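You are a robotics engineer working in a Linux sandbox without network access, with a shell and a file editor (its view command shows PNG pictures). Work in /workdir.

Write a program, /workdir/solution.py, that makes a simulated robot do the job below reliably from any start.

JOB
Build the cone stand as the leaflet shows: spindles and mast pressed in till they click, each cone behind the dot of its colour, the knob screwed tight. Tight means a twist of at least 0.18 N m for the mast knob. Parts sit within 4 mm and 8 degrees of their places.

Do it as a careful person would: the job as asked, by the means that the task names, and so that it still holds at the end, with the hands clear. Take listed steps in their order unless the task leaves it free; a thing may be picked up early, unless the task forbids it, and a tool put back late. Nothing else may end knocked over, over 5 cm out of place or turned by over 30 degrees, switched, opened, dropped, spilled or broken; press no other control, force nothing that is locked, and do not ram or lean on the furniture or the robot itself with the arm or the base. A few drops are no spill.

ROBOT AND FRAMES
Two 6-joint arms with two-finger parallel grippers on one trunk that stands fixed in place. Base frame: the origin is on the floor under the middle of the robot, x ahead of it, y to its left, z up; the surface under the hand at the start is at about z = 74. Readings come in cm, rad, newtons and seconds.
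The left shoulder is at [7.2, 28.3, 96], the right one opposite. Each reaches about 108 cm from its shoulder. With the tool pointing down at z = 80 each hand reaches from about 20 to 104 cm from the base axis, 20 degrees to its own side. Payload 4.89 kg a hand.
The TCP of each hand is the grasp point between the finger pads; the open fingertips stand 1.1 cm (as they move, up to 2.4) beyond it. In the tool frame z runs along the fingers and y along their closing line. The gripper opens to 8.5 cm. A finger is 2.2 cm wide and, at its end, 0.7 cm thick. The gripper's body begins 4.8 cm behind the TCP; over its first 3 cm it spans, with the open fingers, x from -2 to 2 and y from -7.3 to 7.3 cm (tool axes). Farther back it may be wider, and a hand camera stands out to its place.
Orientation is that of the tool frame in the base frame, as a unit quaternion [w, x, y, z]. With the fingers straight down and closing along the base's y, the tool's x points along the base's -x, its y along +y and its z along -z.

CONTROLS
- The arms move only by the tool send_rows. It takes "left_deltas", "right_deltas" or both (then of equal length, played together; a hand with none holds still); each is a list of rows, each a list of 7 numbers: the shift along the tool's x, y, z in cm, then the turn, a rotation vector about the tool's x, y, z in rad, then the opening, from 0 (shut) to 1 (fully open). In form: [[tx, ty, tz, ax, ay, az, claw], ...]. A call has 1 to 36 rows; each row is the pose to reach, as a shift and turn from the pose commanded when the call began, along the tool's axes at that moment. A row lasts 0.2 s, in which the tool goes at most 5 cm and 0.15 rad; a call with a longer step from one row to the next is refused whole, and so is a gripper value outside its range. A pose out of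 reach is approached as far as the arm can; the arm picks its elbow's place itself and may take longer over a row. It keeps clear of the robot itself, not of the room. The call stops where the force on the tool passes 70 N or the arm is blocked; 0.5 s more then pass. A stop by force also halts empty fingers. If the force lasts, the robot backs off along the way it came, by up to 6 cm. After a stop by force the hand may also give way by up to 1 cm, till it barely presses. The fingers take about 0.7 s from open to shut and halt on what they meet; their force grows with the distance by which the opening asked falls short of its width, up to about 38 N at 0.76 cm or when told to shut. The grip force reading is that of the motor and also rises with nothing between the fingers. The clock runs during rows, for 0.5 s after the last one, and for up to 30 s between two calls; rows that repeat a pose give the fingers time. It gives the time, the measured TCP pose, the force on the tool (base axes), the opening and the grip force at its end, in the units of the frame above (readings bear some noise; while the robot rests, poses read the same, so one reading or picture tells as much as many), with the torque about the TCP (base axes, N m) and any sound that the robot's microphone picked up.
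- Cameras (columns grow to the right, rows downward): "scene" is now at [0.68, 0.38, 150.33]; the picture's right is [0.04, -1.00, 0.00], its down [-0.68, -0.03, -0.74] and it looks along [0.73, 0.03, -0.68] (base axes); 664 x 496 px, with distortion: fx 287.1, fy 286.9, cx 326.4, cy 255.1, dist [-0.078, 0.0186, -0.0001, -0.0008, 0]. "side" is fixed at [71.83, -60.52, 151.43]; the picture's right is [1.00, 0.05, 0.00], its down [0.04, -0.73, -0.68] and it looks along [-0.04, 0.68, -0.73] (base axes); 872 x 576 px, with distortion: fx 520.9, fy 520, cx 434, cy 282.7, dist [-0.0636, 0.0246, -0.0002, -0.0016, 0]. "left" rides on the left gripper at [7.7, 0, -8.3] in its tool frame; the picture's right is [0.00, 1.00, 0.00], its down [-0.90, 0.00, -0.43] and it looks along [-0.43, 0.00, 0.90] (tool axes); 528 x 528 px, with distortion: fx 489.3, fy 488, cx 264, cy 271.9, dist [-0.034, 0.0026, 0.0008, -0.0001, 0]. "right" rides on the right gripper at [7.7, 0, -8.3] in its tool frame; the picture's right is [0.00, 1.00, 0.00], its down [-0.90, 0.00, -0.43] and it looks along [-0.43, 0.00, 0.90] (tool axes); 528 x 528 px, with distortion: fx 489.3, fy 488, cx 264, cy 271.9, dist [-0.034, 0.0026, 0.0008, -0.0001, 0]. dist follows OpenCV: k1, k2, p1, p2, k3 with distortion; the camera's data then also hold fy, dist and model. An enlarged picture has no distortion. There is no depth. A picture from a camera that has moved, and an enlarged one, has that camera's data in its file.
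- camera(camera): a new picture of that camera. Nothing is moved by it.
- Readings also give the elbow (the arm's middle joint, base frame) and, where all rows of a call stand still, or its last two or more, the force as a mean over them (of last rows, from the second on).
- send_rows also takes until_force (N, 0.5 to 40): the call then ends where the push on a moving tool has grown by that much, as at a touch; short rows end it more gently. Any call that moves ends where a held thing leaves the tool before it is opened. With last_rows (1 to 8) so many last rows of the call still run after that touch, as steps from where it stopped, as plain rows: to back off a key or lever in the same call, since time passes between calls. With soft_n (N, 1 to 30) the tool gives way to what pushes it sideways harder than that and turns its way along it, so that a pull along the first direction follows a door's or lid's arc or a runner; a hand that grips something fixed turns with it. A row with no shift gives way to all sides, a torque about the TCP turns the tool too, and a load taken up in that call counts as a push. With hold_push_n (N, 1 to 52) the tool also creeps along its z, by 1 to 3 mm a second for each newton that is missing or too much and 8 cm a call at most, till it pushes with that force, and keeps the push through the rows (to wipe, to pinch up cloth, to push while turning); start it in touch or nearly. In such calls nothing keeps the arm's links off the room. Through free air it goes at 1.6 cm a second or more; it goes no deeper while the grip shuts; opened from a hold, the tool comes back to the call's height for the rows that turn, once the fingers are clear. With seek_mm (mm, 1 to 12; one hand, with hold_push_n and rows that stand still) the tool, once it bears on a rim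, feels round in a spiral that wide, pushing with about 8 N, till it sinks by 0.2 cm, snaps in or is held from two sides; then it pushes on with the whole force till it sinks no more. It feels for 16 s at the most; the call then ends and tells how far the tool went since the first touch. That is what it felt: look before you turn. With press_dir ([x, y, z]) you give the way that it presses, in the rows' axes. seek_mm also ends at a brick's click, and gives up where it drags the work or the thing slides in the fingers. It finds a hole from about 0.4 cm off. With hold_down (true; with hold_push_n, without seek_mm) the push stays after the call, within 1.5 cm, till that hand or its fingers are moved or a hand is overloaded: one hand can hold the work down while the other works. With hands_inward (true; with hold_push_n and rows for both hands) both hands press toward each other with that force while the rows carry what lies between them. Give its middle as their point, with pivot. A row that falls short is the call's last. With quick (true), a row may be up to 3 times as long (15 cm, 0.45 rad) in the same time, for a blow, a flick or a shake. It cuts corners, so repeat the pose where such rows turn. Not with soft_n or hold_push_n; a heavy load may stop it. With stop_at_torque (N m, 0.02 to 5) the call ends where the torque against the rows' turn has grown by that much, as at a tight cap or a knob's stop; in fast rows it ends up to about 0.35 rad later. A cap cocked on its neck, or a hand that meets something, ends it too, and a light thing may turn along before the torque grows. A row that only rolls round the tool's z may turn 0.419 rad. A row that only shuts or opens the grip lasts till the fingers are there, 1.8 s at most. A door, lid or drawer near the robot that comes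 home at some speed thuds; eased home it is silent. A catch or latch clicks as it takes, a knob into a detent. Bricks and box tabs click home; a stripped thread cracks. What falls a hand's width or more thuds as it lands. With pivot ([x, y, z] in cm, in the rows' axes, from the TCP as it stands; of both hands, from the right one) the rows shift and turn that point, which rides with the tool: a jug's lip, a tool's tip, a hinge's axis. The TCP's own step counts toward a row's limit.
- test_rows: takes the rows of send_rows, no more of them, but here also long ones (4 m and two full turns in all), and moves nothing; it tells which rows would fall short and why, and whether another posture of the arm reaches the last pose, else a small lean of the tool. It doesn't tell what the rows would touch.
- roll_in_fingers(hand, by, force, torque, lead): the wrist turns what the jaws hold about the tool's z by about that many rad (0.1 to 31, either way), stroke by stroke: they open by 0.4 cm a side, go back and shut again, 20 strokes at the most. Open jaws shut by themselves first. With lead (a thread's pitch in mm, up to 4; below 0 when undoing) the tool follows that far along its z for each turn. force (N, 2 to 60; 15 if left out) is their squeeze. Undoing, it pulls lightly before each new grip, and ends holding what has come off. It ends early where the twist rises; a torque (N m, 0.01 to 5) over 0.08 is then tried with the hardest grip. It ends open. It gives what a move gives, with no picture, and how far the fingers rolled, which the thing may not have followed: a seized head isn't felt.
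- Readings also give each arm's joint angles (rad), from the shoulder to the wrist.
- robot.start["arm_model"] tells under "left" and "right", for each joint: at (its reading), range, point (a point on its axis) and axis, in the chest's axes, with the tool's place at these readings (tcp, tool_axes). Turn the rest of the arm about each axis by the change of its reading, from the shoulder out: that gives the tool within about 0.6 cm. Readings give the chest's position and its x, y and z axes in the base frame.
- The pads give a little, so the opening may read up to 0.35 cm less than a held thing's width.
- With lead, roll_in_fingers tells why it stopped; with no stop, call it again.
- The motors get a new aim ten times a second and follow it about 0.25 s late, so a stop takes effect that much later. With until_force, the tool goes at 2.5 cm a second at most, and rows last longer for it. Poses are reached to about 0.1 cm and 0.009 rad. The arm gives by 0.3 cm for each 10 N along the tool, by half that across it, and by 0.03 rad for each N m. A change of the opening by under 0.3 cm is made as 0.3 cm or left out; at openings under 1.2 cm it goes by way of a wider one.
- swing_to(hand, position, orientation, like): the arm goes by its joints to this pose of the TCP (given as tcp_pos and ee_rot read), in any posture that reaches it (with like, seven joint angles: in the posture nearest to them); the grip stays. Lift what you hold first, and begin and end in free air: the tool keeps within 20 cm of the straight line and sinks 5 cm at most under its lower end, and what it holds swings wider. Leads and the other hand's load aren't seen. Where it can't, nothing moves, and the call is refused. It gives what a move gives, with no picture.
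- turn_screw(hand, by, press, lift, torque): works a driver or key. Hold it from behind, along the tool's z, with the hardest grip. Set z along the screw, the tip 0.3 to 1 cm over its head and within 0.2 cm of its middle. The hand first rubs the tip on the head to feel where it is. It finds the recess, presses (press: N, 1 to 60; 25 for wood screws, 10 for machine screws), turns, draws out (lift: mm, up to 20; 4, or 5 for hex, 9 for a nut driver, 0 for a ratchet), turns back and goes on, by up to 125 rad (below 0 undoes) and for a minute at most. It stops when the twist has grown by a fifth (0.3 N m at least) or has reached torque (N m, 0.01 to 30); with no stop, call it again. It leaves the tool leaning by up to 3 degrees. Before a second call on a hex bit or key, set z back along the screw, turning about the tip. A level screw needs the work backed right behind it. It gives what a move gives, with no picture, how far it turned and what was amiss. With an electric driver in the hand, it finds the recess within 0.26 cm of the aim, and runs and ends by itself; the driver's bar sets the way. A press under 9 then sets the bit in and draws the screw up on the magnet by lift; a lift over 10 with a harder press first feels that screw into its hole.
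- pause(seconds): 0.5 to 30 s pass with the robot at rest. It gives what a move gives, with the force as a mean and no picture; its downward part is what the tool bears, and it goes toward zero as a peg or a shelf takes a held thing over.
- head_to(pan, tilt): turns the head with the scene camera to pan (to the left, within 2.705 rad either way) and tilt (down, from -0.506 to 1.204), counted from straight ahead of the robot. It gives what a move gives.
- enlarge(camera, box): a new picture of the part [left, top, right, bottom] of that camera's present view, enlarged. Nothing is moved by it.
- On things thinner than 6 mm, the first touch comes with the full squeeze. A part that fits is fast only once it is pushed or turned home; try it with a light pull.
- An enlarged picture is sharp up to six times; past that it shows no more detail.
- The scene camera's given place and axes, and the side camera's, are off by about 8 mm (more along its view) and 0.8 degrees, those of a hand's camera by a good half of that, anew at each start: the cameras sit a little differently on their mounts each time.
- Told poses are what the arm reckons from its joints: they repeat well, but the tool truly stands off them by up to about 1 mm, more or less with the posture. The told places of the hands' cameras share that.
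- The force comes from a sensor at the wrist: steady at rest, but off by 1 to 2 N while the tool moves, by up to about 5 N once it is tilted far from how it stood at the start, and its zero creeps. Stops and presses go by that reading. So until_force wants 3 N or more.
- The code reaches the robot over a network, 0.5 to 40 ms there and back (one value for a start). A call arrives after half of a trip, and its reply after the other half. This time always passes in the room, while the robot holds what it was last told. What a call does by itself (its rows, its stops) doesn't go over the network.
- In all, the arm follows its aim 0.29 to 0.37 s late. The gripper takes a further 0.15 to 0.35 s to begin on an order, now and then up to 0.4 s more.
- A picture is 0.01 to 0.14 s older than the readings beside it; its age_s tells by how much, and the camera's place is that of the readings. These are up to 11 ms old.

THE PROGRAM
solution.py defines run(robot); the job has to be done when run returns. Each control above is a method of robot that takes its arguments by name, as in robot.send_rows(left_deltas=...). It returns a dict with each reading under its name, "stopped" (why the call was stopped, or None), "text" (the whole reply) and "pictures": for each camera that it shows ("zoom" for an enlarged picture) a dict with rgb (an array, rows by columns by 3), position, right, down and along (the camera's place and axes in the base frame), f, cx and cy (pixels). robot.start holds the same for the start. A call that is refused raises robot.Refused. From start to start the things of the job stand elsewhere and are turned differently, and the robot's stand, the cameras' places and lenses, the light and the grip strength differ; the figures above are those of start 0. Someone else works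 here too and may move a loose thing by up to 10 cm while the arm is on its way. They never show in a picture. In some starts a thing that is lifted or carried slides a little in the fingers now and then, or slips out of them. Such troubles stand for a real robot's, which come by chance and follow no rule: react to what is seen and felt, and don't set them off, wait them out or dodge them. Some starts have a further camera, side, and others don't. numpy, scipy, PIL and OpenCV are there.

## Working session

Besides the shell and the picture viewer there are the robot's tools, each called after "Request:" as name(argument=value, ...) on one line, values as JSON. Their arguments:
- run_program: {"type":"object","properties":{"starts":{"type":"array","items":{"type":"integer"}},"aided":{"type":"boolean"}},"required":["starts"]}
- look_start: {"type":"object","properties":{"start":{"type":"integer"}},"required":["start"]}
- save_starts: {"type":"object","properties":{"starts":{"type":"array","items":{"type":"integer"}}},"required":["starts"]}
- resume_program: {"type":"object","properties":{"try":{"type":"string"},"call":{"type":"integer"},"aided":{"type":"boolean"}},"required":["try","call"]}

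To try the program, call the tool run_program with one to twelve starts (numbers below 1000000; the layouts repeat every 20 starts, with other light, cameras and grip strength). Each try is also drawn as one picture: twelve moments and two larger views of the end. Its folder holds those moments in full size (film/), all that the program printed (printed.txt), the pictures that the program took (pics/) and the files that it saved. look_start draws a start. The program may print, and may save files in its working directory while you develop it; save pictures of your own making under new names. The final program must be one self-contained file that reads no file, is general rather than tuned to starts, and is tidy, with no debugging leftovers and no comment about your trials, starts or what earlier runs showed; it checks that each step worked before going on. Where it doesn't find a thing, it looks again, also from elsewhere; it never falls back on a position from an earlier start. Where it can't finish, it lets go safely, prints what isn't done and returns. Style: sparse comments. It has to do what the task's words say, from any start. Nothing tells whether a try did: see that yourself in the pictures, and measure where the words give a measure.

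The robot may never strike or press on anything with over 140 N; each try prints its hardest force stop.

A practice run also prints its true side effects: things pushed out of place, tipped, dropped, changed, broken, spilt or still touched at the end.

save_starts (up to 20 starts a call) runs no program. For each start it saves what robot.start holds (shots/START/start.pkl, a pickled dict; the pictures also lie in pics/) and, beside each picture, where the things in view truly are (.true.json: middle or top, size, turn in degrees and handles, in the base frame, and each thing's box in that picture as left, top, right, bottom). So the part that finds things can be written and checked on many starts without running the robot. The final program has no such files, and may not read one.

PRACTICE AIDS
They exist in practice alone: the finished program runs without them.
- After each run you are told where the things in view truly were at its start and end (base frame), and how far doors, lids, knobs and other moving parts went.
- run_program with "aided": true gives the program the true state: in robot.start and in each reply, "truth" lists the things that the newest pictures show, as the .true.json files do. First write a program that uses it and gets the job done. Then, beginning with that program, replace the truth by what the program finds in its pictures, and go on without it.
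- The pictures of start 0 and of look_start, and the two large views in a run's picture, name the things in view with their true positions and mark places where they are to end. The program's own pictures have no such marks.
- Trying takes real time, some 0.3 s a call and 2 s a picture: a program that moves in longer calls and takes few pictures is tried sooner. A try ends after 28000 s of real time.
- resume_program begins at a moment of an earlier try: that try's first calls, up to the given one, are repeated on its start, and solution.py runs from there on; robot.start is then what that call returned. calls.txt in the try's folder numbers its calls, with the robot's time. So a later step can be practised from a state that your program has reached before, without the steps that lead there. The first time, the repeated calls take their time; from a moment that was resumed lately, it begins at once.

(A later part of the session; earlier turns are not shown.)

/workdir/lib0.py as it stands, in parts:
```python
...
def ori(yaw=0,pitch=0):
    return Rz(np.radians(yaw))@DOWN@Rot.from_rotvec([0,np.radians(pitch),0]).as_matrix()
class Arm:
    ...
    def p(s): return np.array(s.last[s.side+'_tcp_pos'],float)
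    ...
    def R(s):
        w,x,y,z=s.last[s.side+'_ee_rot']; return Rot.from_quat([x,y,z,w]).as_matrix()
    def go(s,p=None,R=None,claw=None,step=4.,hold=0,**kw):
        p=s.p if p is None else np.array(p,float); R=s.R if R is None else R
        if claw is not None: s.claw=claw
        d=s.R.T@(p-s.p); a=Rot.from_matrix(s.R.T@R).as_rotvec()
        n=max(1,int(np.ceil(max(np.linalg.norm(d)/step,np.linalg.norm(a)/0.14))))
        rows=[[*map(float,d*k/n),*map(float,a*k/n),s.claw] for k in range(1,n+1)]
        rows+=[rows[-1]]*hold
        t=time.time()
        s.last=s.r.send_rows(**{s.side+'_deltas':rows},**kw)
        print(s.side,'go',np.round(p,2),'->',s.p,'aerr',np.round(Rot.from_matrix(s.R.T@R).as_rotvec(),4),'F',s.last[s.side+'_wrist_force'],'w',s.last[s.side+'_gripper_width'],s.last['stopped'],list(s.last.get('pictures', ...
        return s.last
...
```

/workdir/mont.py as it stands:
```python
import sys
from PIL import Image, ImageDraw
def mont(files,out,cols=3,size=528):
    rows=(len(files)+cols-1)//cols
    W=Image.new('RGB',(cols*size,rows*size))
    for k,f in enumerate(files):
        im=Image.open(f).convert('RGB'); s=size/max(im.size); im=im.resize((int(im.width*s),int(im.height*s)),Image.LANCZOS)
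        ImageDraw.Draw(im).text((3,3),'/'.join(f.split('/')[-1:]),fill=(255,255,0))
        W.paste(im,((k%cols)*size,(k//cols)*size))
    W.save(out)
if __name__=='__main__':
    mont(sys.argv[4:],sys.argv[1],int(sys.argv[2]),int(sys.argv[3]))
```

```bash
cd /workdir; cat > /tmp/cal.py <<'E'
import pickle,json,numpy as np,cv2,sys
from scipy.spatial.transform import Rotation as Rot
from scipy.optimize import least_squares
from scipy.ndimage import map_coordinates
np.set_printoptions(precision=3,suppress=True,linewidth=200)
a=np.radians(25.5); M0=np.array([[0,1,0],[-np.cos(a),0,-np.sin(a)],[-np.sin(a),0,np.cos(a)]]).T; m0=np.array([7.67,0,-8.26])
def cam(last,h,c,cal):
    A=np.array([c['right'],c['down'],c['along']]).T; R=A@M0.T
    return np.array(last[h+'_tcp_pos'])+R@(m0+cal[:3]), A@Rot.from_rotvec(cal[3:6]).as_matrix()
def proj(c,C,A,P):
    q=(P-C)@A; x,y=q[...,0]/q[...,2],q[...,1]/q[...,2]; k1,k2,p1,p2,k3=c.get('dist',[0]*5); r=x*x+y*y; g=1+k1*r+k2*r*r
    return np.stack([c['cx']+c['f']*(x*g+2*p1*x*y+p2*(r+2*x*x)),c['cy']+c.get('fy',c['f'])*(y*g+p1*(r+2*y*y)+2*p2*x*y)],-1)
def rect(c,C,A,ctr,ex,ey,w,h,s):
    U,V=np.meshgrid(np.arange(-w*s,w*s+1)/s,np.arange(-h*s,h*s+1)/s); uv=proj(c,C,A,ctr+U[...,None]*ex+V[...,None]*ey).astype(np.float32)
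    return cv2.remap(c['rgb'],uv[...,0],uv[...,1],cv2.INTER_CUBIC)
if __name__=='__main__':
  for d in ('runs/004_start0','runs/004_start7'):
    s,rec=pickle.load(open(d+'/rec.pkl','rb'))
    b=[t for t in s['truth'] if 'base' in t['name']][0]; t=np.radians(b['yaw']); ex=np.array([np.cos(t),np.sin(t),0]); ey=np.array([-ex[1],ex[0],0]); ctr=np.array(b['centre']); ctr[2]=75.6
    for hand in ('left','right'):
        obs=[]
        for h,last,r in rec:
            if h!=hand: continue
            c=r['pictures'][h]; C,A=cam(last,h,c,np.zeros(6))
            im=rect(c,C,A,ctr,ex,ey,13,8,30).astype(float)
            for j,(u,v) in enumerate([(u,v) for v in (-1.3,-4.8) for u in (-7.2,0,7.2)]):
                x0,y0=int((u+13-1.2)*30),int((v+8-1.1)*30); w=im[y0:y0+66,x0:x0+72]
                dd=np.linalg.norm(w-np.median(w.reshape(-1,3),0),axis=2); m=(dd>0.3*np.percentile(dd,97)).astype(np.uint8)
                n,l,st,ce=cv2.connectedComponentsWithStats(m)
                ok=[k for k in range(1,n) if 350<st[k,4]<1400 and st[k,0]>0 and st[k,1]>0 and st[k,0]+st[k,2]<72 and st[k,1]+st[k,3]<66]
                if len(ok)==1:
                    k=ok[0]; P=ctr+ex*((x0+ce[k,0])/30-13)+ey*((y0+ce[k,1])/30-8); obs.append((last,c,j,proj(c,C,A,P),np.sqrt(st[k,4]/np.pi)/30))
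        def res(x): 
            return np.concatenate([proj(c,*cam(l,hand,c,x[:6]),np.array([*x[7+2*j:9+2*j],x[6]]))-uv for l,c,j,uv,_ in obs])
        x0=np.r_[np.zeros(6),75.6,np.ravel([(ctr+u*ex+v*ey)[:2] for v in (-1.3,-4.8) for u in (-7.2,0,7.2)])]
        o=least_squares(res,x0,loss='soft_l1',f_scale=.5); x=o.x
        P=x[7:].reshape(6,2)-ctr[:2]
        print(d,hand,len(obs),'rms',np.std(o.fun).round(2),x[:3],np.degrees(x[3:6]),'z',x[6].round(3)); print(P@ex[:2],P@ey[:2],[np.mean([o[4] for o in obs if o[2]==j]).round(3) for j in (1,4)])
        np.save(f'/tmp/cal_{d[-1]}_{hand}.npy',x)
        if d[-1]=='0' and hand=='left':
            l,c=rec[0][1],rec[0][2]['pictures']['left']; C,A=cam(l,hand,c,x)
            cv2.imwrite('v/a.png',np.vstack([rect(c,C,A,np.r_[ctr[:2],z],ex,ey,13,7,40) for z in (x[6],x[6]+4)])[...,::-1])
E
python3 /tmp/cal.py
```

```text
runs/004_start0 left 35 rms 0.11 [ 0.401 -0.112 -0.501] [0.3   0.276 0.027] z 75.616
[-7.431  0.06   7.551 -7.419  0.077  7.57 ] [-1.379 -1.345 -1.308 -5.174 -5.134 -5.095] [np.float64(0.454), np.float64(0.53)]
runs/004_start0 right 36 rms 0.22 [0.126 0.053 0.084] [-0.297 -0.242 -0.185] z 75.698
[-7.383  0.045  7.47  -7.374  0.062  7.49 ] [-1.289 -1.251 -1.213 -5.05  -5.011 -4.97 ] [np.float64(0.455), np.float64(0.555)]
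runs/004_start7 left 15 rms 0.08 [-0.698 -0.378  1.347] [-0.03  -0.282 -0.192] z 75.56
[-7.444  0.017  7.47  -7.441  0.032  7.488] [-1.365 -1.379 -1.386 -5.166 -5.173 -5.184] [np.float64(0.476), np.float64(0.561)]
runs/004_start7 right 19 rms 0.16 [-0.206  0.464 -0.222] [-0.055  0.071 -0.146] z 75.643
[-7.473  0.022  7.513 -7.504 -0.008  7.2  ] [-1.224 -1.288 -1.36  -5.027 -5.098 -4.8  ] [np.float64(0.449), np.float64(0.509)]
```

View /workdir/v/a.png

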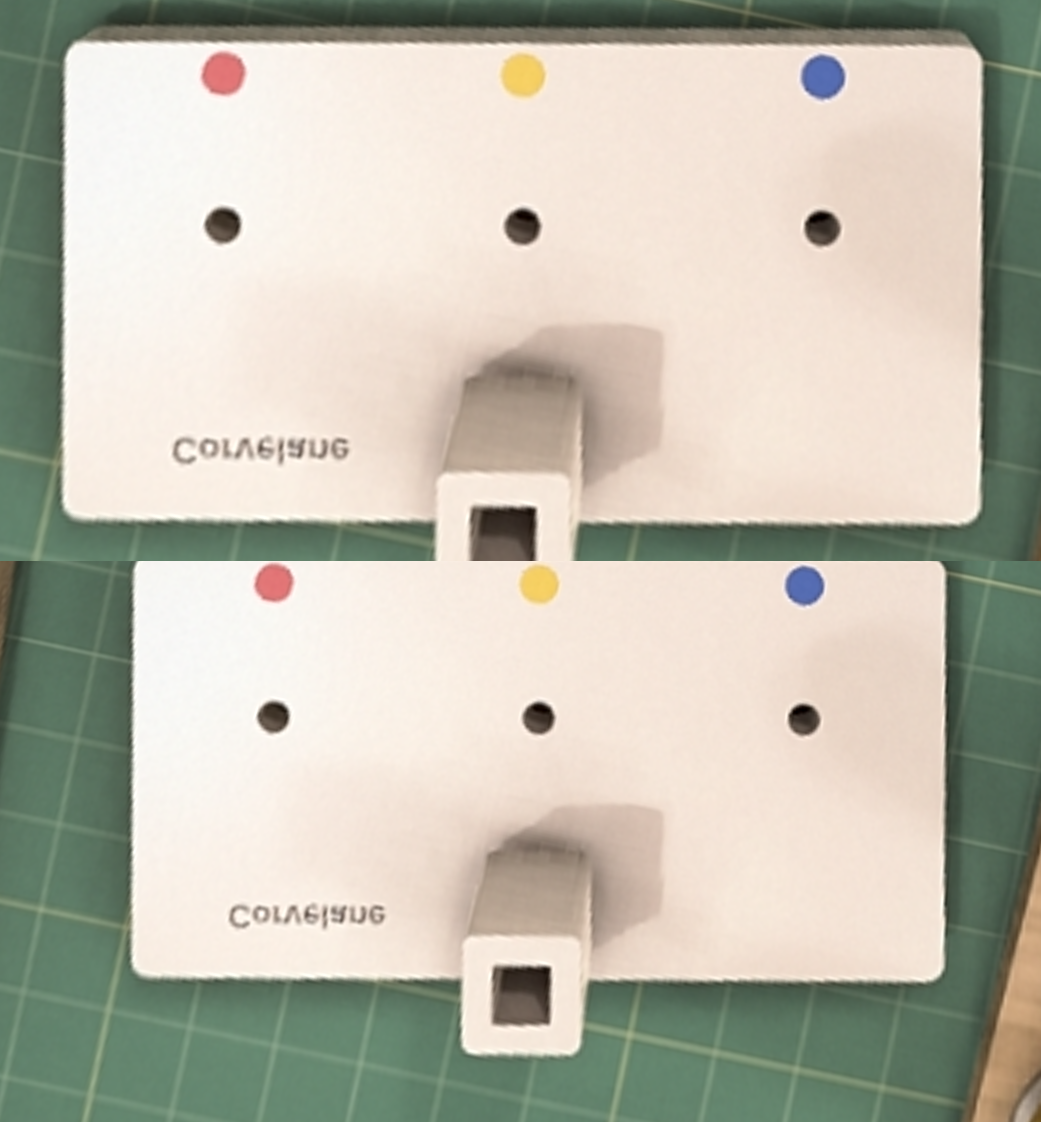

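```bash
cd /workdir; cat > /tmp/dims.py <<'E'
import sys; sys.path.insert(0,'/tmp')
from cal import *
from PIL import Image, ImageDraw
def load(n,hand):
    c=json.load(open(f'runs/003_start0/pics/{n:03d}_zoom.json')); c['rgb']=np.array(Image.open(f'runs/003_start0/pics/{n:03d}_zoom.png').convert('RGB'))
    x=np.load(f'/tmp/cal_0_{hand}.npy'); A=np.array([c['right'],c['down'],c['along']]).T; R=A@M0.T
    return c,np.array(c['position'])+R@x[:3],A@Rot.from_rotvec(x[3:6]).as_matrix()
out=[]
for n,h,P,w,yaw in ((15,'left',(79.6,34,78.8),2,0),(13,'left',(70.6,26.5,77.1),3,0),(11,'left',(71.5,40.3,82.7),1,0),(26,'right',(68.7,-13,83.3),3,0),(24,'right',(68.9,-22.3,76.4),2,0),(29,'right',(78.1,-26.2,77.0),2,2),(32,'right',(87.8,-19.6,92.9),1.5,2),(32,'right',(87.8,-19.6,91.5),1.5,2),(32,'right',(87.8,-19.6,89.4),1.5,2)):
    c,C,A=load(n,h); t=np.radians(yaw)
    im=Image.fromarray(rect(c,C,A,np.array(P),np.array([np.cos(t),np.sin(t),0]),np.array([-np.sin(t),np.cos(t),0]),w,w,240/w)[:480,:480]); d=ImageDraw.Draw(im)
    for k in np.arange(-w,w,.5): d.line([240+k*240/w,0,240+k*240/w,8],fill='red'); d.line([0,240+k*240/w,8,240+k*240/w],fill='red')
    d.text((10,10),f'{P} {240/w:.0f}px/cm',fill='yellow'); out.append(np.array(im))
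Image.fromarray(np.vstack([np.hstack(out[i:i+3]) for i in (0,3,6)])).save('v/a.png')
c,C,A=load(29,'right'); t=np.radians(2)
Image.fromarray(rect(c,C,A,np.array((78.1,-28.3,75.6)),np.array([np.cos(t),np.sin(t),0]),np.array([-np.sin(t),np.cos(t),0]),10,4.5,50)).save('v/b.png')
E
python3 /tmp/dims.py
```

```text
(no output)
```

View /workdir/v/a.png

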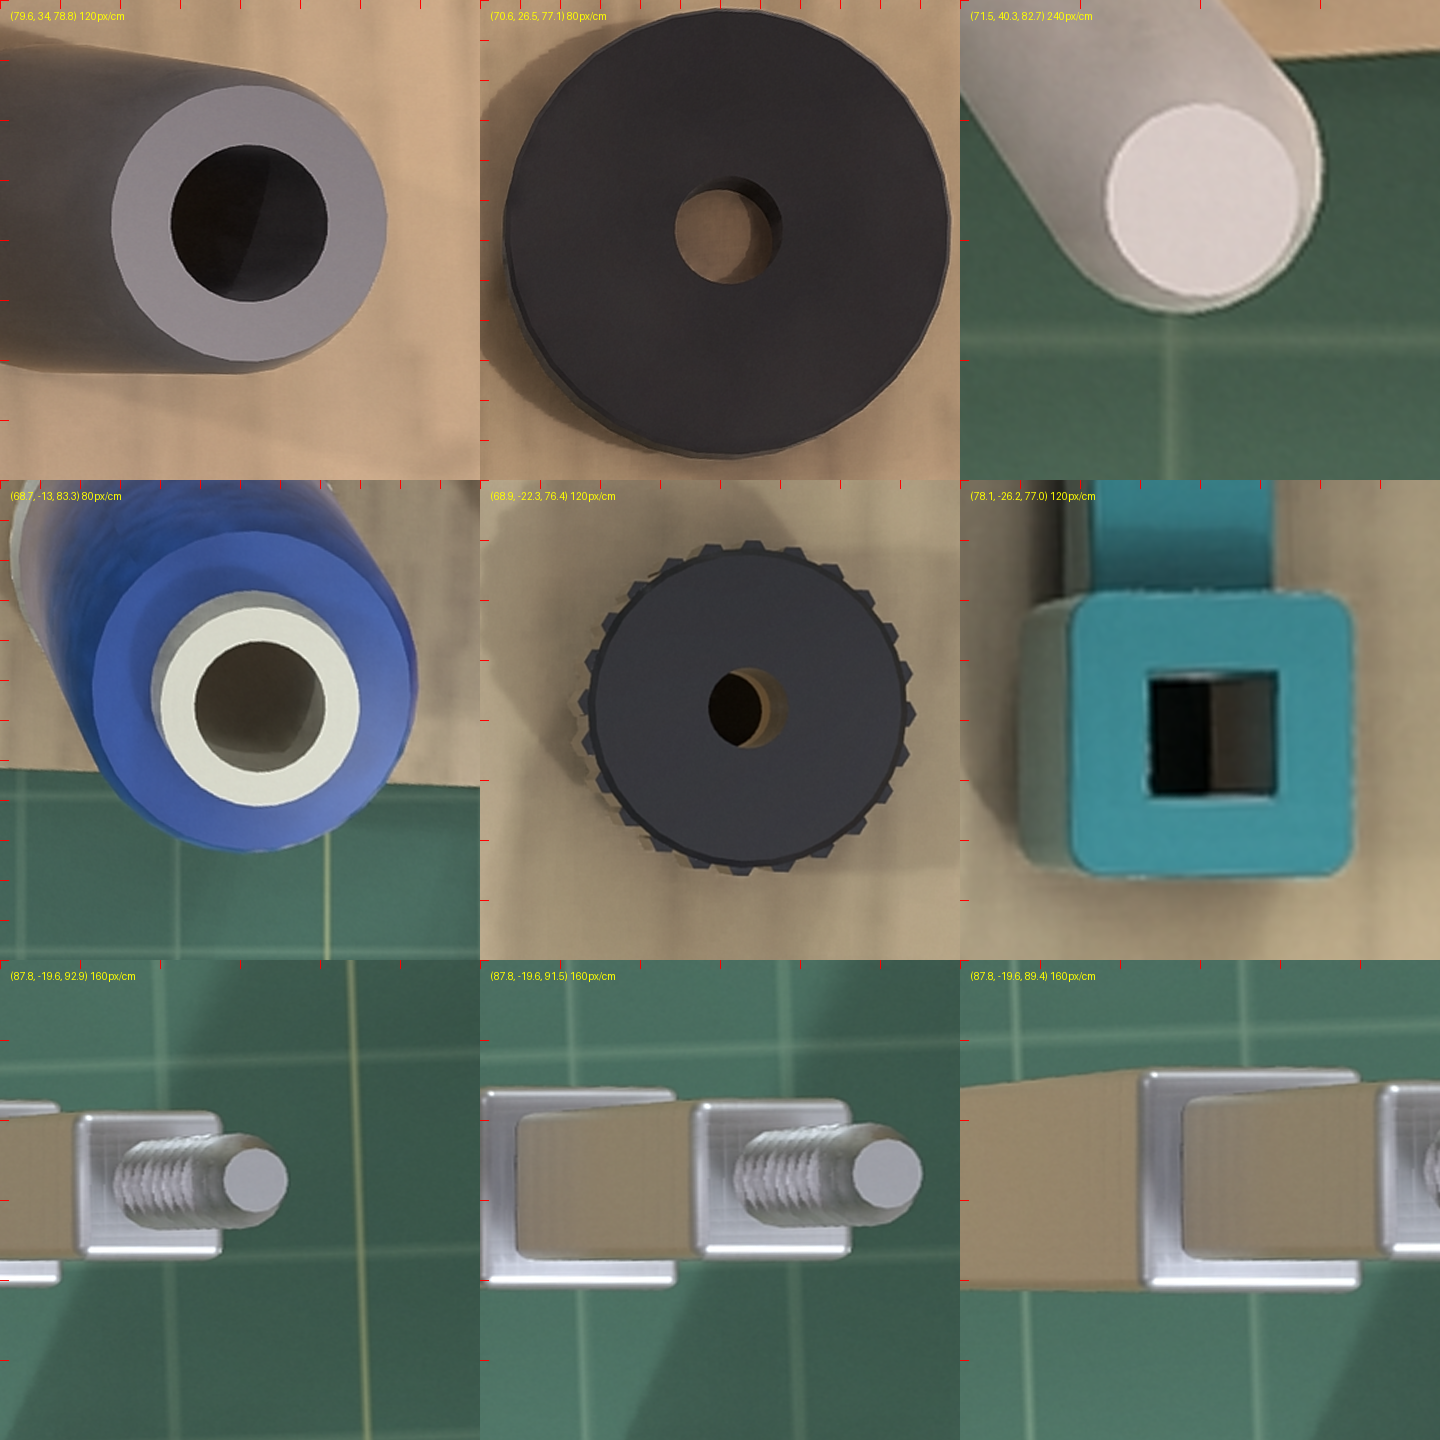

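View /workdir/v/b.png

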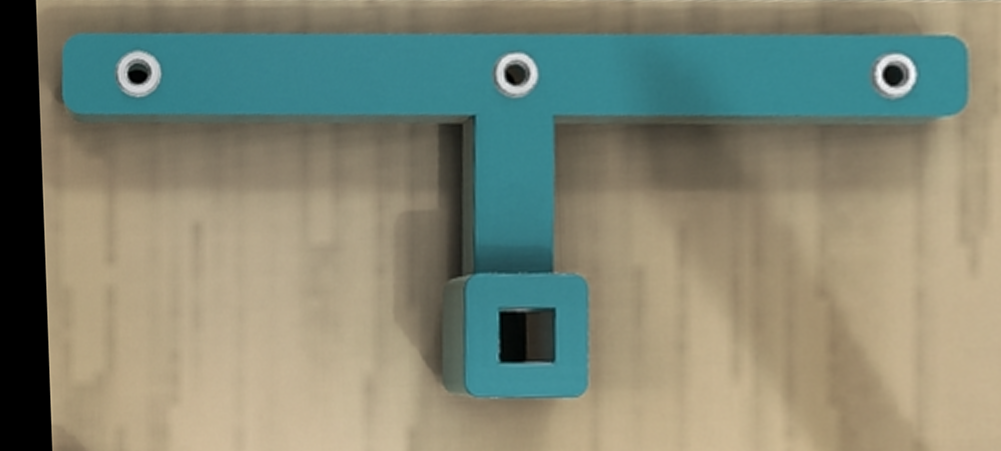

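```bash
cd /workdir
cat lib0.py | sed "s/        print(s.side,'go'/        log(s.side,'go'/" > solution.py; cat >> solution.py <<'E'
LOG=open('log.txt','w')
def log(*a): print(*a,file=LOG,flush=True)
def tip(w): return 1.1+0.91*(np.sqrt(5.715**2-(w/2-.45)**2)-4.27)
def extra(r,side):
    std=('t:','left_','right_','chest','head','left joints','right joints')
    log('   >>',[l for l in r['text'].split('\n') if not l.startswith(std)],r[side+'_tcp_pos'],r[side+'_wrist_force'],r[side+'_torque'],r[side+'_gripper_width'],r[side+'_grasp_force'])
def run(robot):
    L=Arm(robot,'left'); R=Arm(robot,'right')
    T0=robot.start['truth']; rec=[]
    def T(n): return [t for t in T0 if t['name'].endswith(n)]
    b=T('base')[0]; a=np.radians(b['yaw']); ex=np.array([np.cos(a),np.sin(a),0]); ey=np.array([-ex[1],ex[0],0]); c=np.array(b['centre']); c[2]=75.6
    by=b['yaw']+90
    holes=[c+ex*u-1.4*ey for u in (-7.5,0,7.5)]; sock=c+3.9*ey
    def snap(A,tag):
        r=robot.camera(camera=A.side); rec.append((A.side,{k:v for k,v in A.last.items() if k!='pictures'},r,tag))
        P=A.p; log('   ',tag,[(t['name'],t['centre'],t['yaw'],t['tilt']) for t in r['truth'] if np.hypot(*(np.array(t['centre'])-P)[:2])<4])
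        pickle.dump((robot.start,rec),open('rec.pkl','wb'))
    def pick(A,P,ztip,w,yaw,H):
        z=ztip+tip(w); Rm=ori(yaw)
        A.go([*A.p[:2],H]); A.go([P[0],P[1],H],Rm,claw=min(1,(w+2)/8.5),hold=1); snap(A,'above')
        A.go([P[0],P[1],z+2],Rm); A.go([P[0],P[1],z],Rm,hold=1); snap(A,'around')
        extra(A.go(claw=0),A.side); A.go([P[0],P[1],H],Rm,hold=1); snap(A,'lifted')
        return z
    def push(A,n,**kw):
        r=robot.send_rows(**{A.side+'_deltas':[[0,0,0,0,0,0,A.claw]]*8},hold_push_n=n,**kw); A.last=r; extra(r,A.side)
    def drop(A,w,H):
        extra(A.go(claw=(w+1)/8.5),A.side); A.go([*A.p[:2],H],hold=1); snap(A,'left it')
    R.go([50,-35,108],ori())
    for t,h in zip(T('spindle'),holes):
        z=pick(L,t['centre'],82.7-2.5,1.2,0,94)
        L.go([*h[:2],94],ori(by)); L.go([*h[:2],z+1.1+0.5],ori(by),hold=1); snap(L,'before')
        push(L,25,seek_mm=4); snap(L,'in'); drop(L,1.2,94)
    for t,h in zip(T('pad'),holes):
        z=pick(L,t['centre'],76.3,5.6,0,90)
        L.go([*h[:2],90],ori(by+45)); L.go([*h[:2],z+6.5],ori(by+45),hold=1); snap(L,'before')
        extra(L.go([*h[:2],z-.5],ori(by+45),until_force=4),'left'); snap(L,'in'); drop(L,5.6,90)
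    for t,h in zip(T('holder'),holes):
        f=t['foot_top_z'][0]; z=pick(L,t['centre'],f+.6,2.9,0,90)-f
        L.go([*h[:2],90],ori(by)); L.go([*h[:2],z+83.1],ori(by),hold=1); snap(L,'before')
        extra(L.go([*h[:2],z+76],ori(by),until_force=4),'left'); snap(L,'in'); drop(L,2.9,90)
    L.go([50,35,104],ori())
    for t,h,y in zip(T('cone'),holes,(0,-90,0)):
        z=pick(R,t['centre'],83.3-2.5,4.3,y,100)-74.8
        R.go([*h[:2],100],ori(by-90)); R.go([*h[:2],z+83.1],ori(by-90),hold=1); snap(R,'before')
        extra(R.go([*h[:2],z+76],ori(by-90),until_force=4),'right'); snap(R,'in'); drop(R,4.3,100)
    t=T('mast')[0]; z=pick(R,t['centre'],89.8-2.2,1.4,t['yaw']+90,104)-74.8
    R.go([*sock[:2],104],ori(by)); R.go([*sock[:2],z+80],ori(by),hold=1); snap(R,'before')
    push(R,30,seek_mm=4); snap(R,'in'); zf=R.p[2]-z; drop(R,1.4,104)
    t=T('guide')[0]; g=np.radians(t['yaw']); hub=np.array(t['centre'])+2.45*np.array([-np.sin(g),np.cos(g),0])
    z=pick(R,hub,75.2,2.4,t['yaw']+90,102)-74.8
    R.go([*sock[:2],102],ori(by)); R.go([*sock[:2],z+zf+18.6],ori(by),hold=1); snap(R,'before')
    extra(R.go([*sock[:2],z+zf+14.8],ori(by),until_force=4),'right');push(R,8,seek_mm=3); snap(R,'in'); drop(R,2.4,102)
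    t=T('knob')[0]; z=pick(R,t['centre'],75.1,2.7,0,102)-74.8
    R.go([*sock[:2],102],ori(by)); R.go([*sock[:2],z+zf+18.6],ori(by),hold=1); snap(R,'before')
    extra(R.go([*sock[:2],z+zf+17],ori(by),until_force=4),'right'); snap(R,'in')
    for k in range(3):
        R.last=robot.roll_in_fingers(hand='right',by=15,force=20,torque=0.25,lead=1.0); extra(R.last,'right'); snap(R,'rolled')
    drop(R,2.7,104)
E
```

```text
(no output)
```

Request:
run_program(starts=[7], aided=true)

```text
start 7: the program ran to its end; ended at 395 s after 264 calls; force stops 0; side effects: none; picture: runs/005_start7/film.png
truly, at the start (base frame, cm): cone stand base middle [69.8, -2.7, 76.8], turned -78.0 degrees; felt pad middle [58.3, 16.9, 76.8], turned -92.0 degrees; cone holder middle [64.2, 37.8, 75.5], turned 90.0 degrees; felt pad middle [66.8, 16.6, 76.8], turned -92.0 degrees; cone holder middle [67.0, 24.6, 77.2], turned -92.0 degrees; felt pad middle [75.3, 16.3, 76.8], turned -92.0 degrees; cone holder middle [50.3, 19.6, 75.5], turned 48.0 degrees; embroidery cone middle [69.9, -21.8, 79.0], turned -92.0 degrees; embroidery cone middle [78.7, -22.1, 79.0], turned -92.0 degrees; embroidery cone middle [61.1, -21.6, 79.0], turned -92.0 degrees; thread guide middle [69.5, -37.5, 75.9], turned -2.0 degrees; spindle middle [58.7, 30.6, 78.6], turned -92.0 degrees; spindle middle [67.2, 30.4, 78.6], turned -92.0 degrees; spindle middle [75.7, 30.1, 78.6], turned -92.0 degrees; square mast middle [79.7, -29.4, 83.8], turned -92.0 degrees; mast knob middle [60.7, -30.9, 75.6], turned -92.0 degrees
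truly, at the end (base frame, cm): cone stand base middle [69.8, -2.7, 76.8], turned -78.0 degrees; felt pad middle [67.0, 4.3, 75.9], turned -37.0 degrees; cone holder middle [66.9, 4.4, 77.7], turned 102.0 degrees; felt pad middle [68.4, -3.0, 75.9], turned -30.0 degrees; cone holder middle [68.5, -3.0, 77.7], turned -80.0 degrees; felt pad middle [70.0, -10.3, 75.9], turned -35.0 degrees; cone holder middle [70.0, -10.4, 77.7], turned 61.0 degrees; embroidery cone middle [66.8, 4.4, 80.4], turned -169.0 degrees; embroidery cone middle [68.4, -3.0, 80.4], turned -79.0 degrees; embroidery cone middle [70.0, -10.3, 80.4], turned -169.0 degrees; thread guide middle [71.0, -2.4, 91.7], turned -78.0 degrees; spindle middle [67.0, 4.3, 78.6], turned -68.0 degrees; spindle middle [68.4, -3.0, 78.6], turned -63.0 degrees; spindle middle [70.0, -10.4, 78.6], turned -63.0 degrees; square mast middle [73.4, -1.9, 84.8], turned -78.0 degrees; mast knob middle [76.8, 2.4, 75.3], turned -72.0 degrees
```

```bash
cd /workdir; grep -v "^left go\|^right go" runs/005_start7/log.txt | grep -v "above\|around\|lifted" | cut -c1-420 | sed -n '1,12p;19,24p;37,42p;55,60p;73,200p'
```

```text
   >> [] [58.63, 30.62, 82.57] [-0.2, -0.4, 0.7] [0.05, -0.02, 0.0] 1.19 29.3
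    before [('spindle', [67.0, 4.2, 80.2], -80.0, 0)]
   >> ['the left tool went since the first touch: [-0.04, -0.14, -0.24]'] [66.88, 4.09, 82.33] [2.0, 6.8, 7.5] [0.48, -0.11, -0.01] 1.16 28.6
    in [('spindle', [67.0, 4.2, 78.6], -63.0, 2)]
   >> [] [66.87, 4.11, 82.36] [0.1, 0.2, -0.3] [-0.03, 0.02, -0.01] 2.24 0.0
    left it [('spindle', [66.9, 4.3, 78.6], -64.0, 0)]
   >> [] [67.21, 30.43, 82.59] [0.6, 0.0, -0.1] [0.0, 0.1, -0.01] 1.19 28.7
    before [('cone stand base', [69.8, -2.7, 76.8], -78.0, 0), ('spindle', [68.4, -3.1, 80.2], -80.0, 0)]
   >> ['the left tool went since the first touch: [0.08, -0.11, -0.24]'] [68.51, -3.15, 82.36] [-1.5, 6.4, 6.5] [0.31, 0.09, -0.02] 1.16 28.5
    in [('cone stand base', [69.8, -2.7, 76.8], -78.0, 0), ('spindle', [68.6, -3.1, 78.6], -62.0, 2)]
   >> [] [68.49, -3.13, 82.38] [-0.1, 0.1, -0.4] [-0.02, -0.01, -0.01] 2.24 0.1
    left it [('cone stand base', [69.8, -2.7, 76.8], -78.0, 0), ('spindle', [68.5, -3.0, 78.6], -62.0, 0)]
   >> [] [58.29, 16.96, 78.31] [-0.7, -0.3, 2.7] [0.06, -0.01, 0.0] 3.56 26.4
    before [('felt pad', [66.8, 4.4, 83.3], -35.0, 0), ('spindle', [66.9, 4.3, 78.6], -64.0, 0)]
   >> ["stopped in row 1 (left hand): the force on the tool changed by as much as was asked; the commanded pose now lies on the row's line, as far along as the tool got"] [66.83, 4.35, 84.48] [0.1, -0.1, 0.4] [-0.01, 0.04, 0.01] 3.56 26.2
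    in [('felt pad', [66.8, 4.3, 83.0], -35.0, 0), ('spindle', [66.9, 4.3, 78.6], -64.0, 1)]
   >> [] [66.83, 4.35, 84.49] [0.0, 0.0, 0.1] [0.0, 0.02, 0.01] 6.64 0.1
    left it [('felt pad', [67.0, 4.3, 75.9], -37.0, 0), ('spindle', [67.0, 4.3, 78.6], -68.0, 0)]
   >> [] [64.18, 37.75, 76.94] [-0.3, 0.3, -0.1] [-0.05, -0.02, 0.0] 2.97 28.8
    before [('felt pad', [67.0, 4.3, 75.9], -37.0, 0), ('cone holder', [66.9, 4.4, 84.7], 102.0, 0), ('spindle', [67.0, 4.3, 78.6], -68.0, 0)]
   >> ["stopped in row 2 (left hand): the force on the tool changed by as much as was asked; the commanded pose now lies on the row's line, as far along as the tool got"] [66.91, 4.39, 79.11] [0.3, -0.5, 0.1] [0.05, 0.06, -0.01] 2.97 29.2
    in [('felt pad', [67.0, 4.3, 75.9], -37.0, 0), ('cone holder', [66.9, 4.4, 77.7], 102.0, 0), ('spindle', [67.0, 4.3, 78.6], -68.0, 0)]
   >> [] [66.91, 4.39, 79.11] [0.2, -0.4, 0.2] [0.06, 0.05, 0.0] 3.92 0.0
    left it [('felt pad', [67.0, 4.3, 75.9], -37.0, 0), ('cone holder', [66.9, 4.4, 77.7], 102.0, 0), ('spindle', [67.0, 4.3, 78.6], -68.0, 0)]
   >> [] [69.95, -21.78, 82.93] [-0.7, -0.4, 0.6] [0.04, -0.12, 0.0] 4.72 28.3
    before [('felt pad', [67.0, 4.3, 75.9], -37.0, 0), ('cone holder', [66.9, 4.4, 77.7], 102.0, 0), ('embroidery cone', [66.9, 4.4, 87.4], -169.0, 0), ('spindle', [67.0, 4.3, 78.6], -68.0, 0)]
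   >> [] [66.88, 4.37, 84.34] [-1.1, -1.2, 3.2] [0.12, -0.04, 0.01] 4.72 28.8
    in [('felt pad', [67.0, 4.3, 75.9], -37.0, 0), ('cone holder', [66.9, 4.4, 77.7], 102.0, 0), ('embroidery cone', [66.8, 4.4, 80.4], -169.0, 0), ('spindle', [67.0, 4.3, 78.6], -68.0, 0)]
   >> [] [66.85, 4.37, 84.18] [-0.2, -0.6, 0.1] [0.07, -0.04, 0.01] 5.32 0.0
    left it [('felt pad', [67.0, 4.3, 75.9], -37.0, 0), ('cone holder', [66.9, 4.4, 77.7], 102.0, 0), ('embroidery cone', [66.8, 4.4, 80.4], -169.0, 0), ('spindle', [67.0, 4.3, 78.6], -68.0, 0)]
   >> [] [79.73, -29.48, 89.92] [-0.2, 0.4, 0.2] [-0.04, -0.04, 0.01] 1.4 29.1
    before [('cone stand base', [69.8, -2.7, 76.8], -78.0, 0), ('square mast', [73.6, -1.9, 89.1], -79.0, 0)]
   >> ['the right tool went since the first touch: [-0.32, -0.07, -0.07]'] [73.38, -1.97, 90.79] [4.5, -0.4, 5.5] [0.22, -0.24, 0.07] 1.4 28.9
    in [('cone stand base', [69.8, -2.7, 76.8], -78.0, 0), ('square mast', [73.4, -2.0, 84.8], -78.0, 1)]
   >> [] [73.39, -1.97, 90.8] [0.3, -1.2, -0.1] [0.19, 0.05, 0.01] 2.4 0.0
    left it [('cone stand base', [69.8, -2.7, 76.8], -78.0, 0), ('square mast', [73.6, -1.9, 84.8], -78.0, 0)]
   >> [] [69.58, -35.05, 77.58] [-1.0, -0.7, -0.1] [0.12, -0.1, 0.01] 2.4 29.2
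    before [('cone stand base', [69.8, -2.7, 76.8], -78.0, 0), ('thread guide', [71.2, -2.4, 95.2], -78.0, 0), ('square mast', [73.6, -1.9, 84.8], -78.0, 0)]
   >> ["stopped in row 1 (right hand): the force on the tool changed by as much as was asked; the commanded pose now lies on the row's line, as far along as the tool got"] [73.63, -1.88, 93.52] [-0.7, -0.8, 0.7] [0.11, -0.1, 0.0] 2.4 29.0
   >> ['the right tool went since the first touch: [-0.22, -0.04, 0.0]'] [73.44, -1.94, 93.5] [0.6, -1.3, 8.0] [0.11, -0.08, -0.01] 2.4 28.2
    in [('cone stand base', [69.8, -2.7, 76.8], -78.0, 0), ('thread guide', [71.0, -2.4, 91.8], -79.0, 0), ('square mast', [73.5, -1.9, 84.8], -79.0, 1)]
   >> [] [73.41, -1.95, 93.51] [0.0, -0.9, -0.4] [0.14, 0.01, -0.01] 3.4 0.1
    left it [('cone stand base', [69.8, -2.7, 76.8], -78.0, 0), ('thread guide', [71.0, -2.4, 91.7], -78.0, 3), ('square mast', [73.4, -1.9, 84.8], -78.0, 1)]
   >> [] [60.74, -30.84, 77.45] [0.2, -0.9, 0.4] [0.14, 0.04, 0.01] 2.67 28.4
    before [('cone stand base', [69.8, -2.7, 76.8], -78.0, 0), ('thread guide', [71.0, -2.4, 91.7], -78.0, 3), ('square mast', [73.4, -1.9, 84.8], -78.0, 1), ('mast knob', [73.6, -1.9, 95.0], -79.0, 1)]
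   >> ["stopped in row 1 (right hand): the force on the tool changed by as much as was asked; the commanded pose now lies on the row's line, as far along as the tool got"] [73.7, -1.91, 96.47] [-0.3, -1.2, 1.9] [0.17, -0.04, 0.01] 2.67 28.2
    in [('cone stand base', [69.8, -2.7, 76.8], -78.0, 0), ('thread guide', [71.0, -2.4, 91.7], -78.0, 3), ('square mast', [73.4, -1.9, 84.8], -78.0, 1), ('mast knob', [73.6, -1.9, 94.6], -79.0, 1)]
   >> ['heard: thud', 'fingers rolled: 2.443', 'strokes: 2', 'stopped: the grip shut on nothing'] [73.64, -1.9, 96.24] [-0.3, -0.8, 1.3] [0.12, -0.01, 0.0] 0.0 23.4
    rolled [('cone stand base', [69.8, -2.7, 76.8], -78.0, 0), ('thread guide', [71.0, -2.4, 91.7], -78.0, 3), ('square mast', [73.5, -2.0, 84.8], -78.0, 1)]
   >> ['fingers rolled: 0.0', 'strokes: 0', 'stopped: the jaws are shut, and hold nothing'] [73.64, -1.9, 96.24] [-0.2, -0.5, 1.3] [0.09, 0.0, -0.01] 0.0 23.3
    rolled [('cone stand base', [69.8, -2.7, 76.8], -78.0, 0), ('thread guide', [71.0, -2.4, 91.7], -78.0, 3), ('square mast', [73.5, -2.0, 84.8], -78.0, 1)]
   >> ['fingers rolled: 0.0', 'strokes: 0', 'stopped: the jaws are shut, and hold nothing'] [73.64, -1.9, 96.24] [-0.3, -0.7, 1.2] [0.11, -0.02, 0.0] 0.0 24.1
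    rolled [('cone stand base', [69.8, -2.7, 76.8], -78.0, 0), ('thread guide', [71.0, -2.4, 91.7], -78.0, 3), ('square mast', [73.4, -2.0, 84.8], -78.0, 1)]
   >> [] [73.64, -1.9, 96.24] [-0.4, -0.6, 0.2] [0.09, -0.05, -0.01] 3.67 0.1
    left it [('cone stand base', [69.8, -2.7, 76.8], -78.0, 0), ('thread guide', [71.0, -2.4, 91.7], -78.0, 3), ('square mast', [73.4, -1.9, 84.8], -78.0, 1)]
```

```bash
cd /workdir; python3 -c "
import pickle,numpy as np
from PIL import Image,ImageDraw
s,rec=pickle.load(open('runs/005_start7/rec.pkl','rb'))
idx=[1,3,5,19,21,37,39,55,57,72,73,75,79,81,83,85,87,88,89,11]
W=Image.new('RGB',(400*5,400*4))
for k,i in enumerate(idx):
    h,l,r,tag=rec[i]; im=Image.fromarray(r['pictures'][h]['rgb']).resize((400,400),Image.LANCZOS); ImageDraw.Draw(im).text((3,3),f'{i} {tag}',fill='red'); W.paste(im,((k%5)*400,(k//5)*400))
W.save('v/a.png')"
```

```text
(no output)
```

View /workdir/v/a.png

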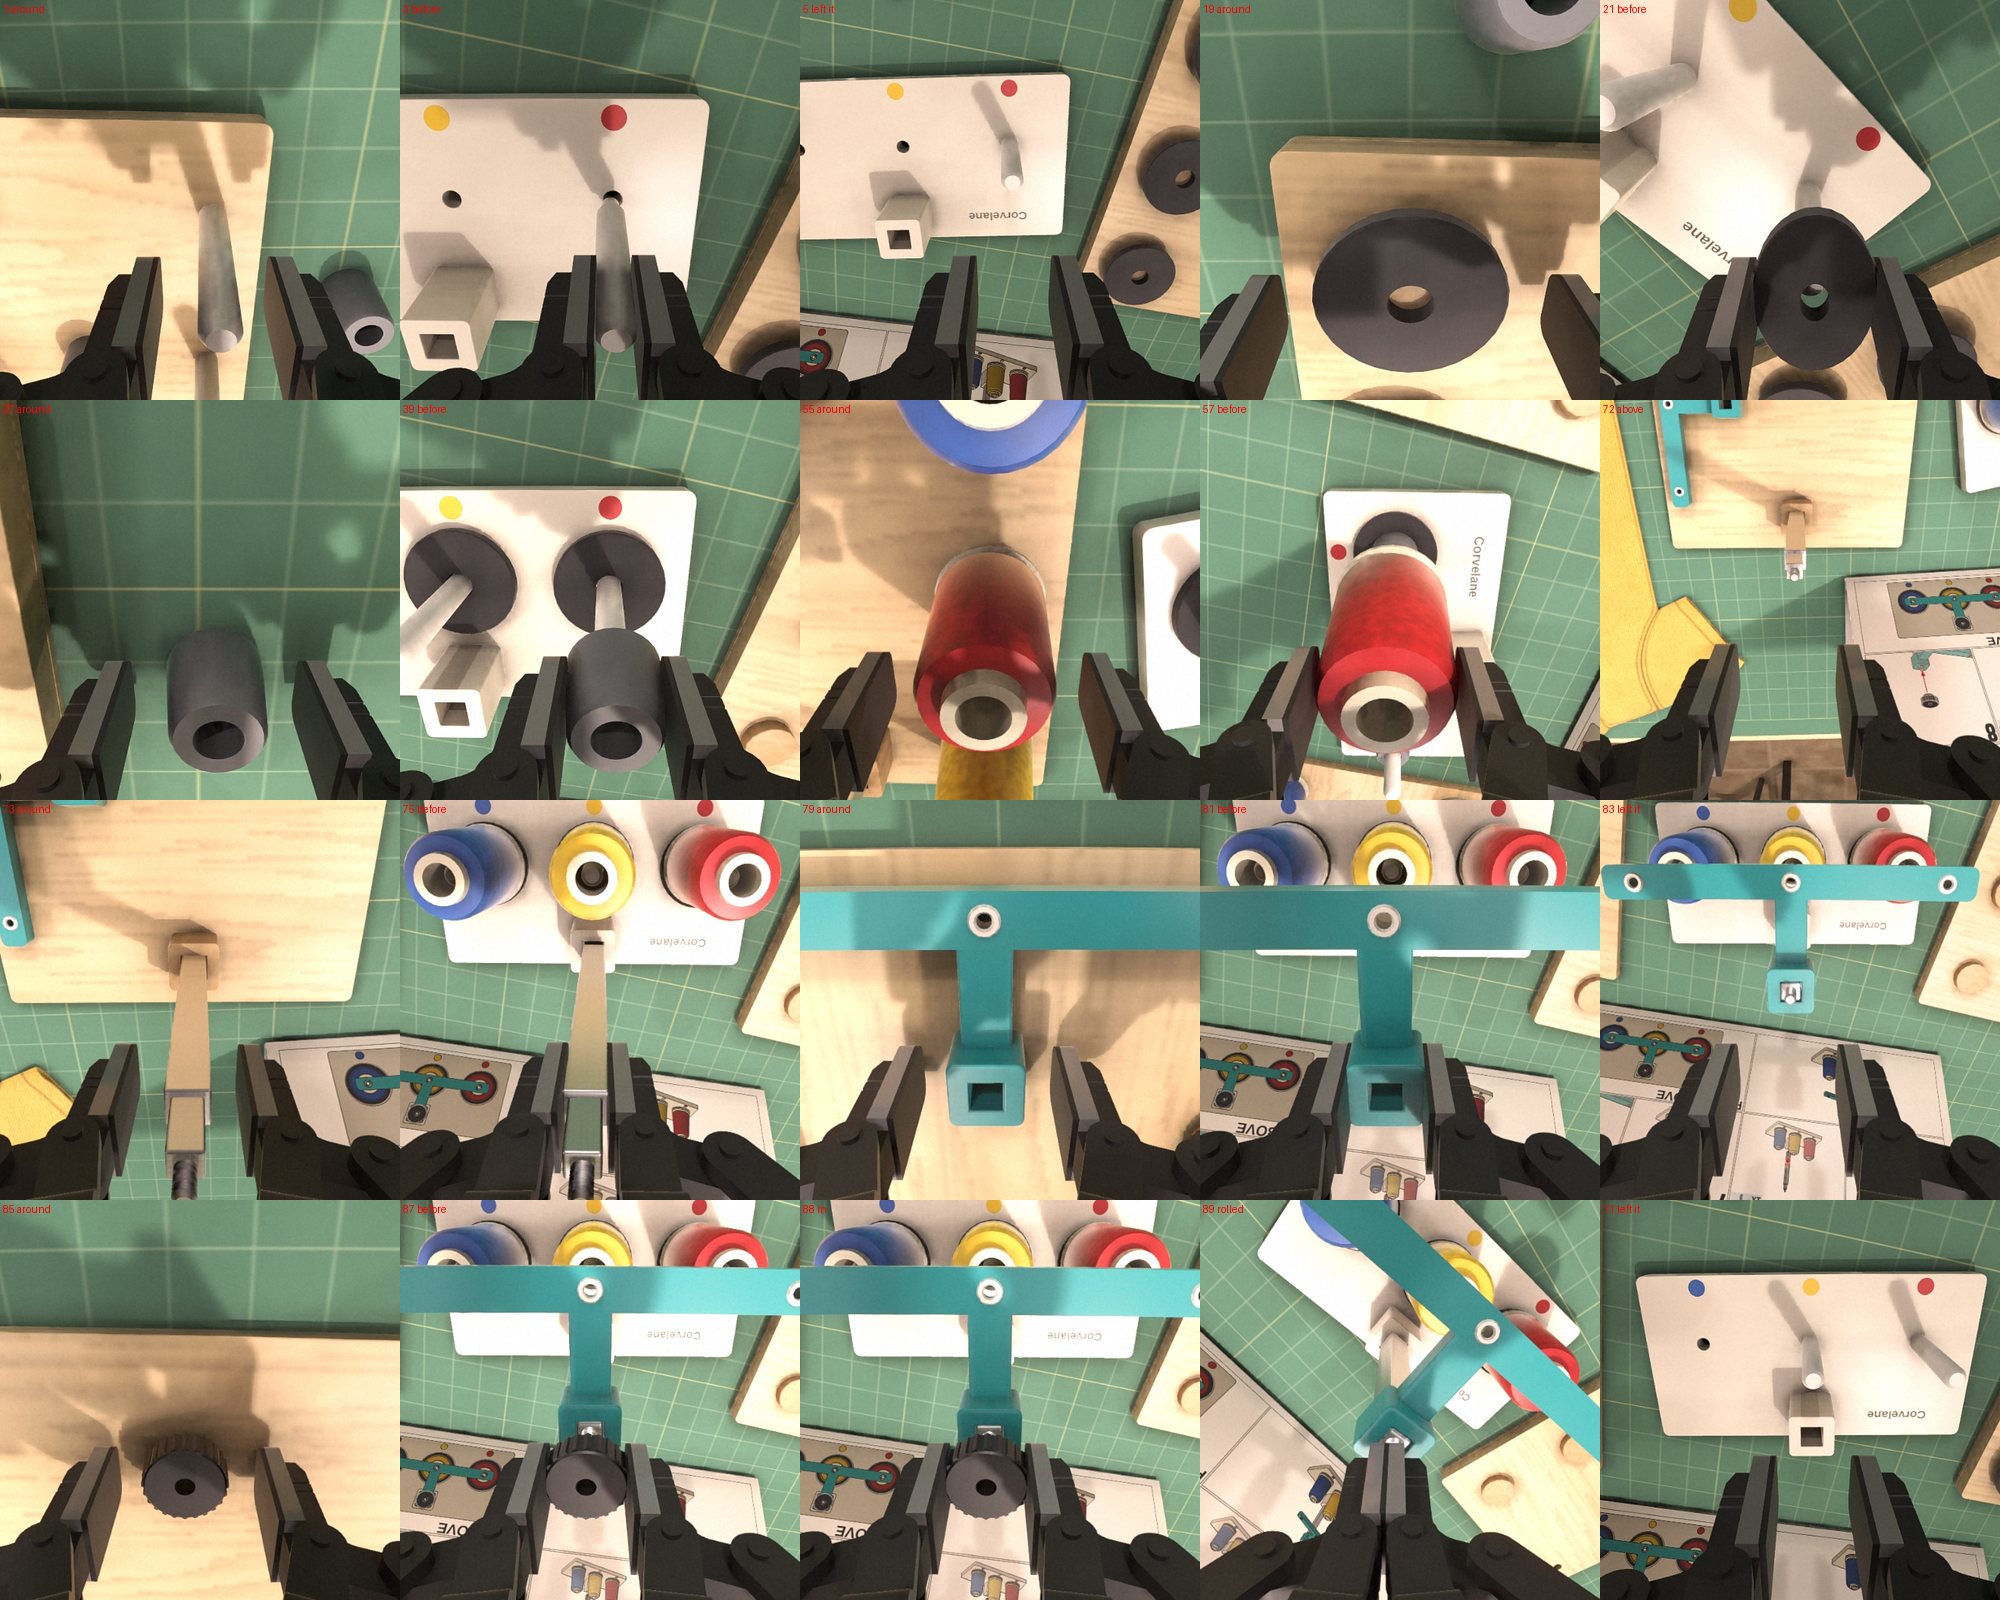

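```bash
cd /workdir; python3 - <<'E'
s=open('solution.py').read()
i=s.index("    for t,h in zip(T('spindle')")
s=s[:i]+'''    for t,h in list(zip(T('spindle'),holes))[:1]:
        z=pick(L,t['centre'],82.7-2.5,1.2,0,94)
        L.go([*h[:2],94],ori(by)); L.go([*h[:2],z+1.1+0.5],ori(by),hold=1)
        extra(L.go([*h[:2],z-1],ori(by),until_force=5),'left')
        for n in (10,15,20,25,30): push(L,n)
        snap(L,'in'); drop(L,1.2,94)
    t=T('pad')[0]; h=holes[0]; P=t['centre']; z=76.3+tip(5.4)
    L.go([P[0],P[1],90],ori(),claw=.9); L.go([P[0],P[1],z],ori(),hold=1)
    for w in (5.6,5.2,4.8): extra(L.go(claw=w/8.5),'left')
    L.go([P[0],P[1],90]); L.go([*h[:2],90],ori(by+45)); L.go([*h[:2],z+6.5],ori(by+45),hold=1); snap(L,'before')
    extra(L.go([*h[:2],z-.5],ori(by+45),until_force=4),'left'); snap(L,'in'); drop(L,5.6,90)
    L.go([50,35,104],ori())
    t=T('mast')[0]; z=pick(R,t['centre'],89.8-2.2,1.4,t['yaw']+90,104)-74.8
    R.go([*sock[:2],104],ori(by)); R.go([*sock[:2],z+80],ori(by),hold=1)
    extra(R.go([*sock[:2],z+75],ori(by),until_force=5),'right')
    for n in (10,15,20,25,30): push(R,n)
    snap(R,'in'); zf=75.6; drop(R,1.4,104)
    t=T('guide')[0]; g=np.radians(t['yaw']); hub=np.array(t['centre'])+2.45*np.array([-np.sin(g),np.cos(g),0])
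    z=pick(R,hub,75.2,2.4,t['yaw']+90,102)-74.8
    R.go([*sock[:2],102],ori(by)); R.go([*sock[:2],z+zf+18.6],ori(by),hold=1)
    extra(R.go([*sock[:2],z+zf+14.8],ori(by),until_force=4),'right');push(R,8); snap(R,'in'); drop(R,2.4,102)
    t=T('knob')[0]; z=pick(R,t['centre'],75.1,2.7,0,102)-74.8
    R.go([*sock[:2],102],ori(by)); R.go([*sock[:2],z+zf+18.6],ori(by),hold=1); snap(R,'before')
    extra(R.go([*sock[:2],z+zf+17],ori(by),until_force=4),'right'); snap(R,'in')
    push(R,8,seek_mm=3); snap(R,'sought')
    R.last=robot.send_rows(right_deltas=[[0,0,0,0,0,.1*k,0] for k in range(1,26)],hold_push_n=5,stop_at_torque=.1); extra(R.last,'right'); snap(R,'turned')
    for k in range(4):
        R.last=robot.roll_in_fingers(hand='right',by=15,force=20,torque=0.25,lead=1.0); extra(R.last,'right'); snap(R,'rolled')
        if 'stopped:' in R.last['text']: break
    drop(R,2.7,104)
'''
open('solution.py','w').write(s)
E
```

```text
(no output)
```

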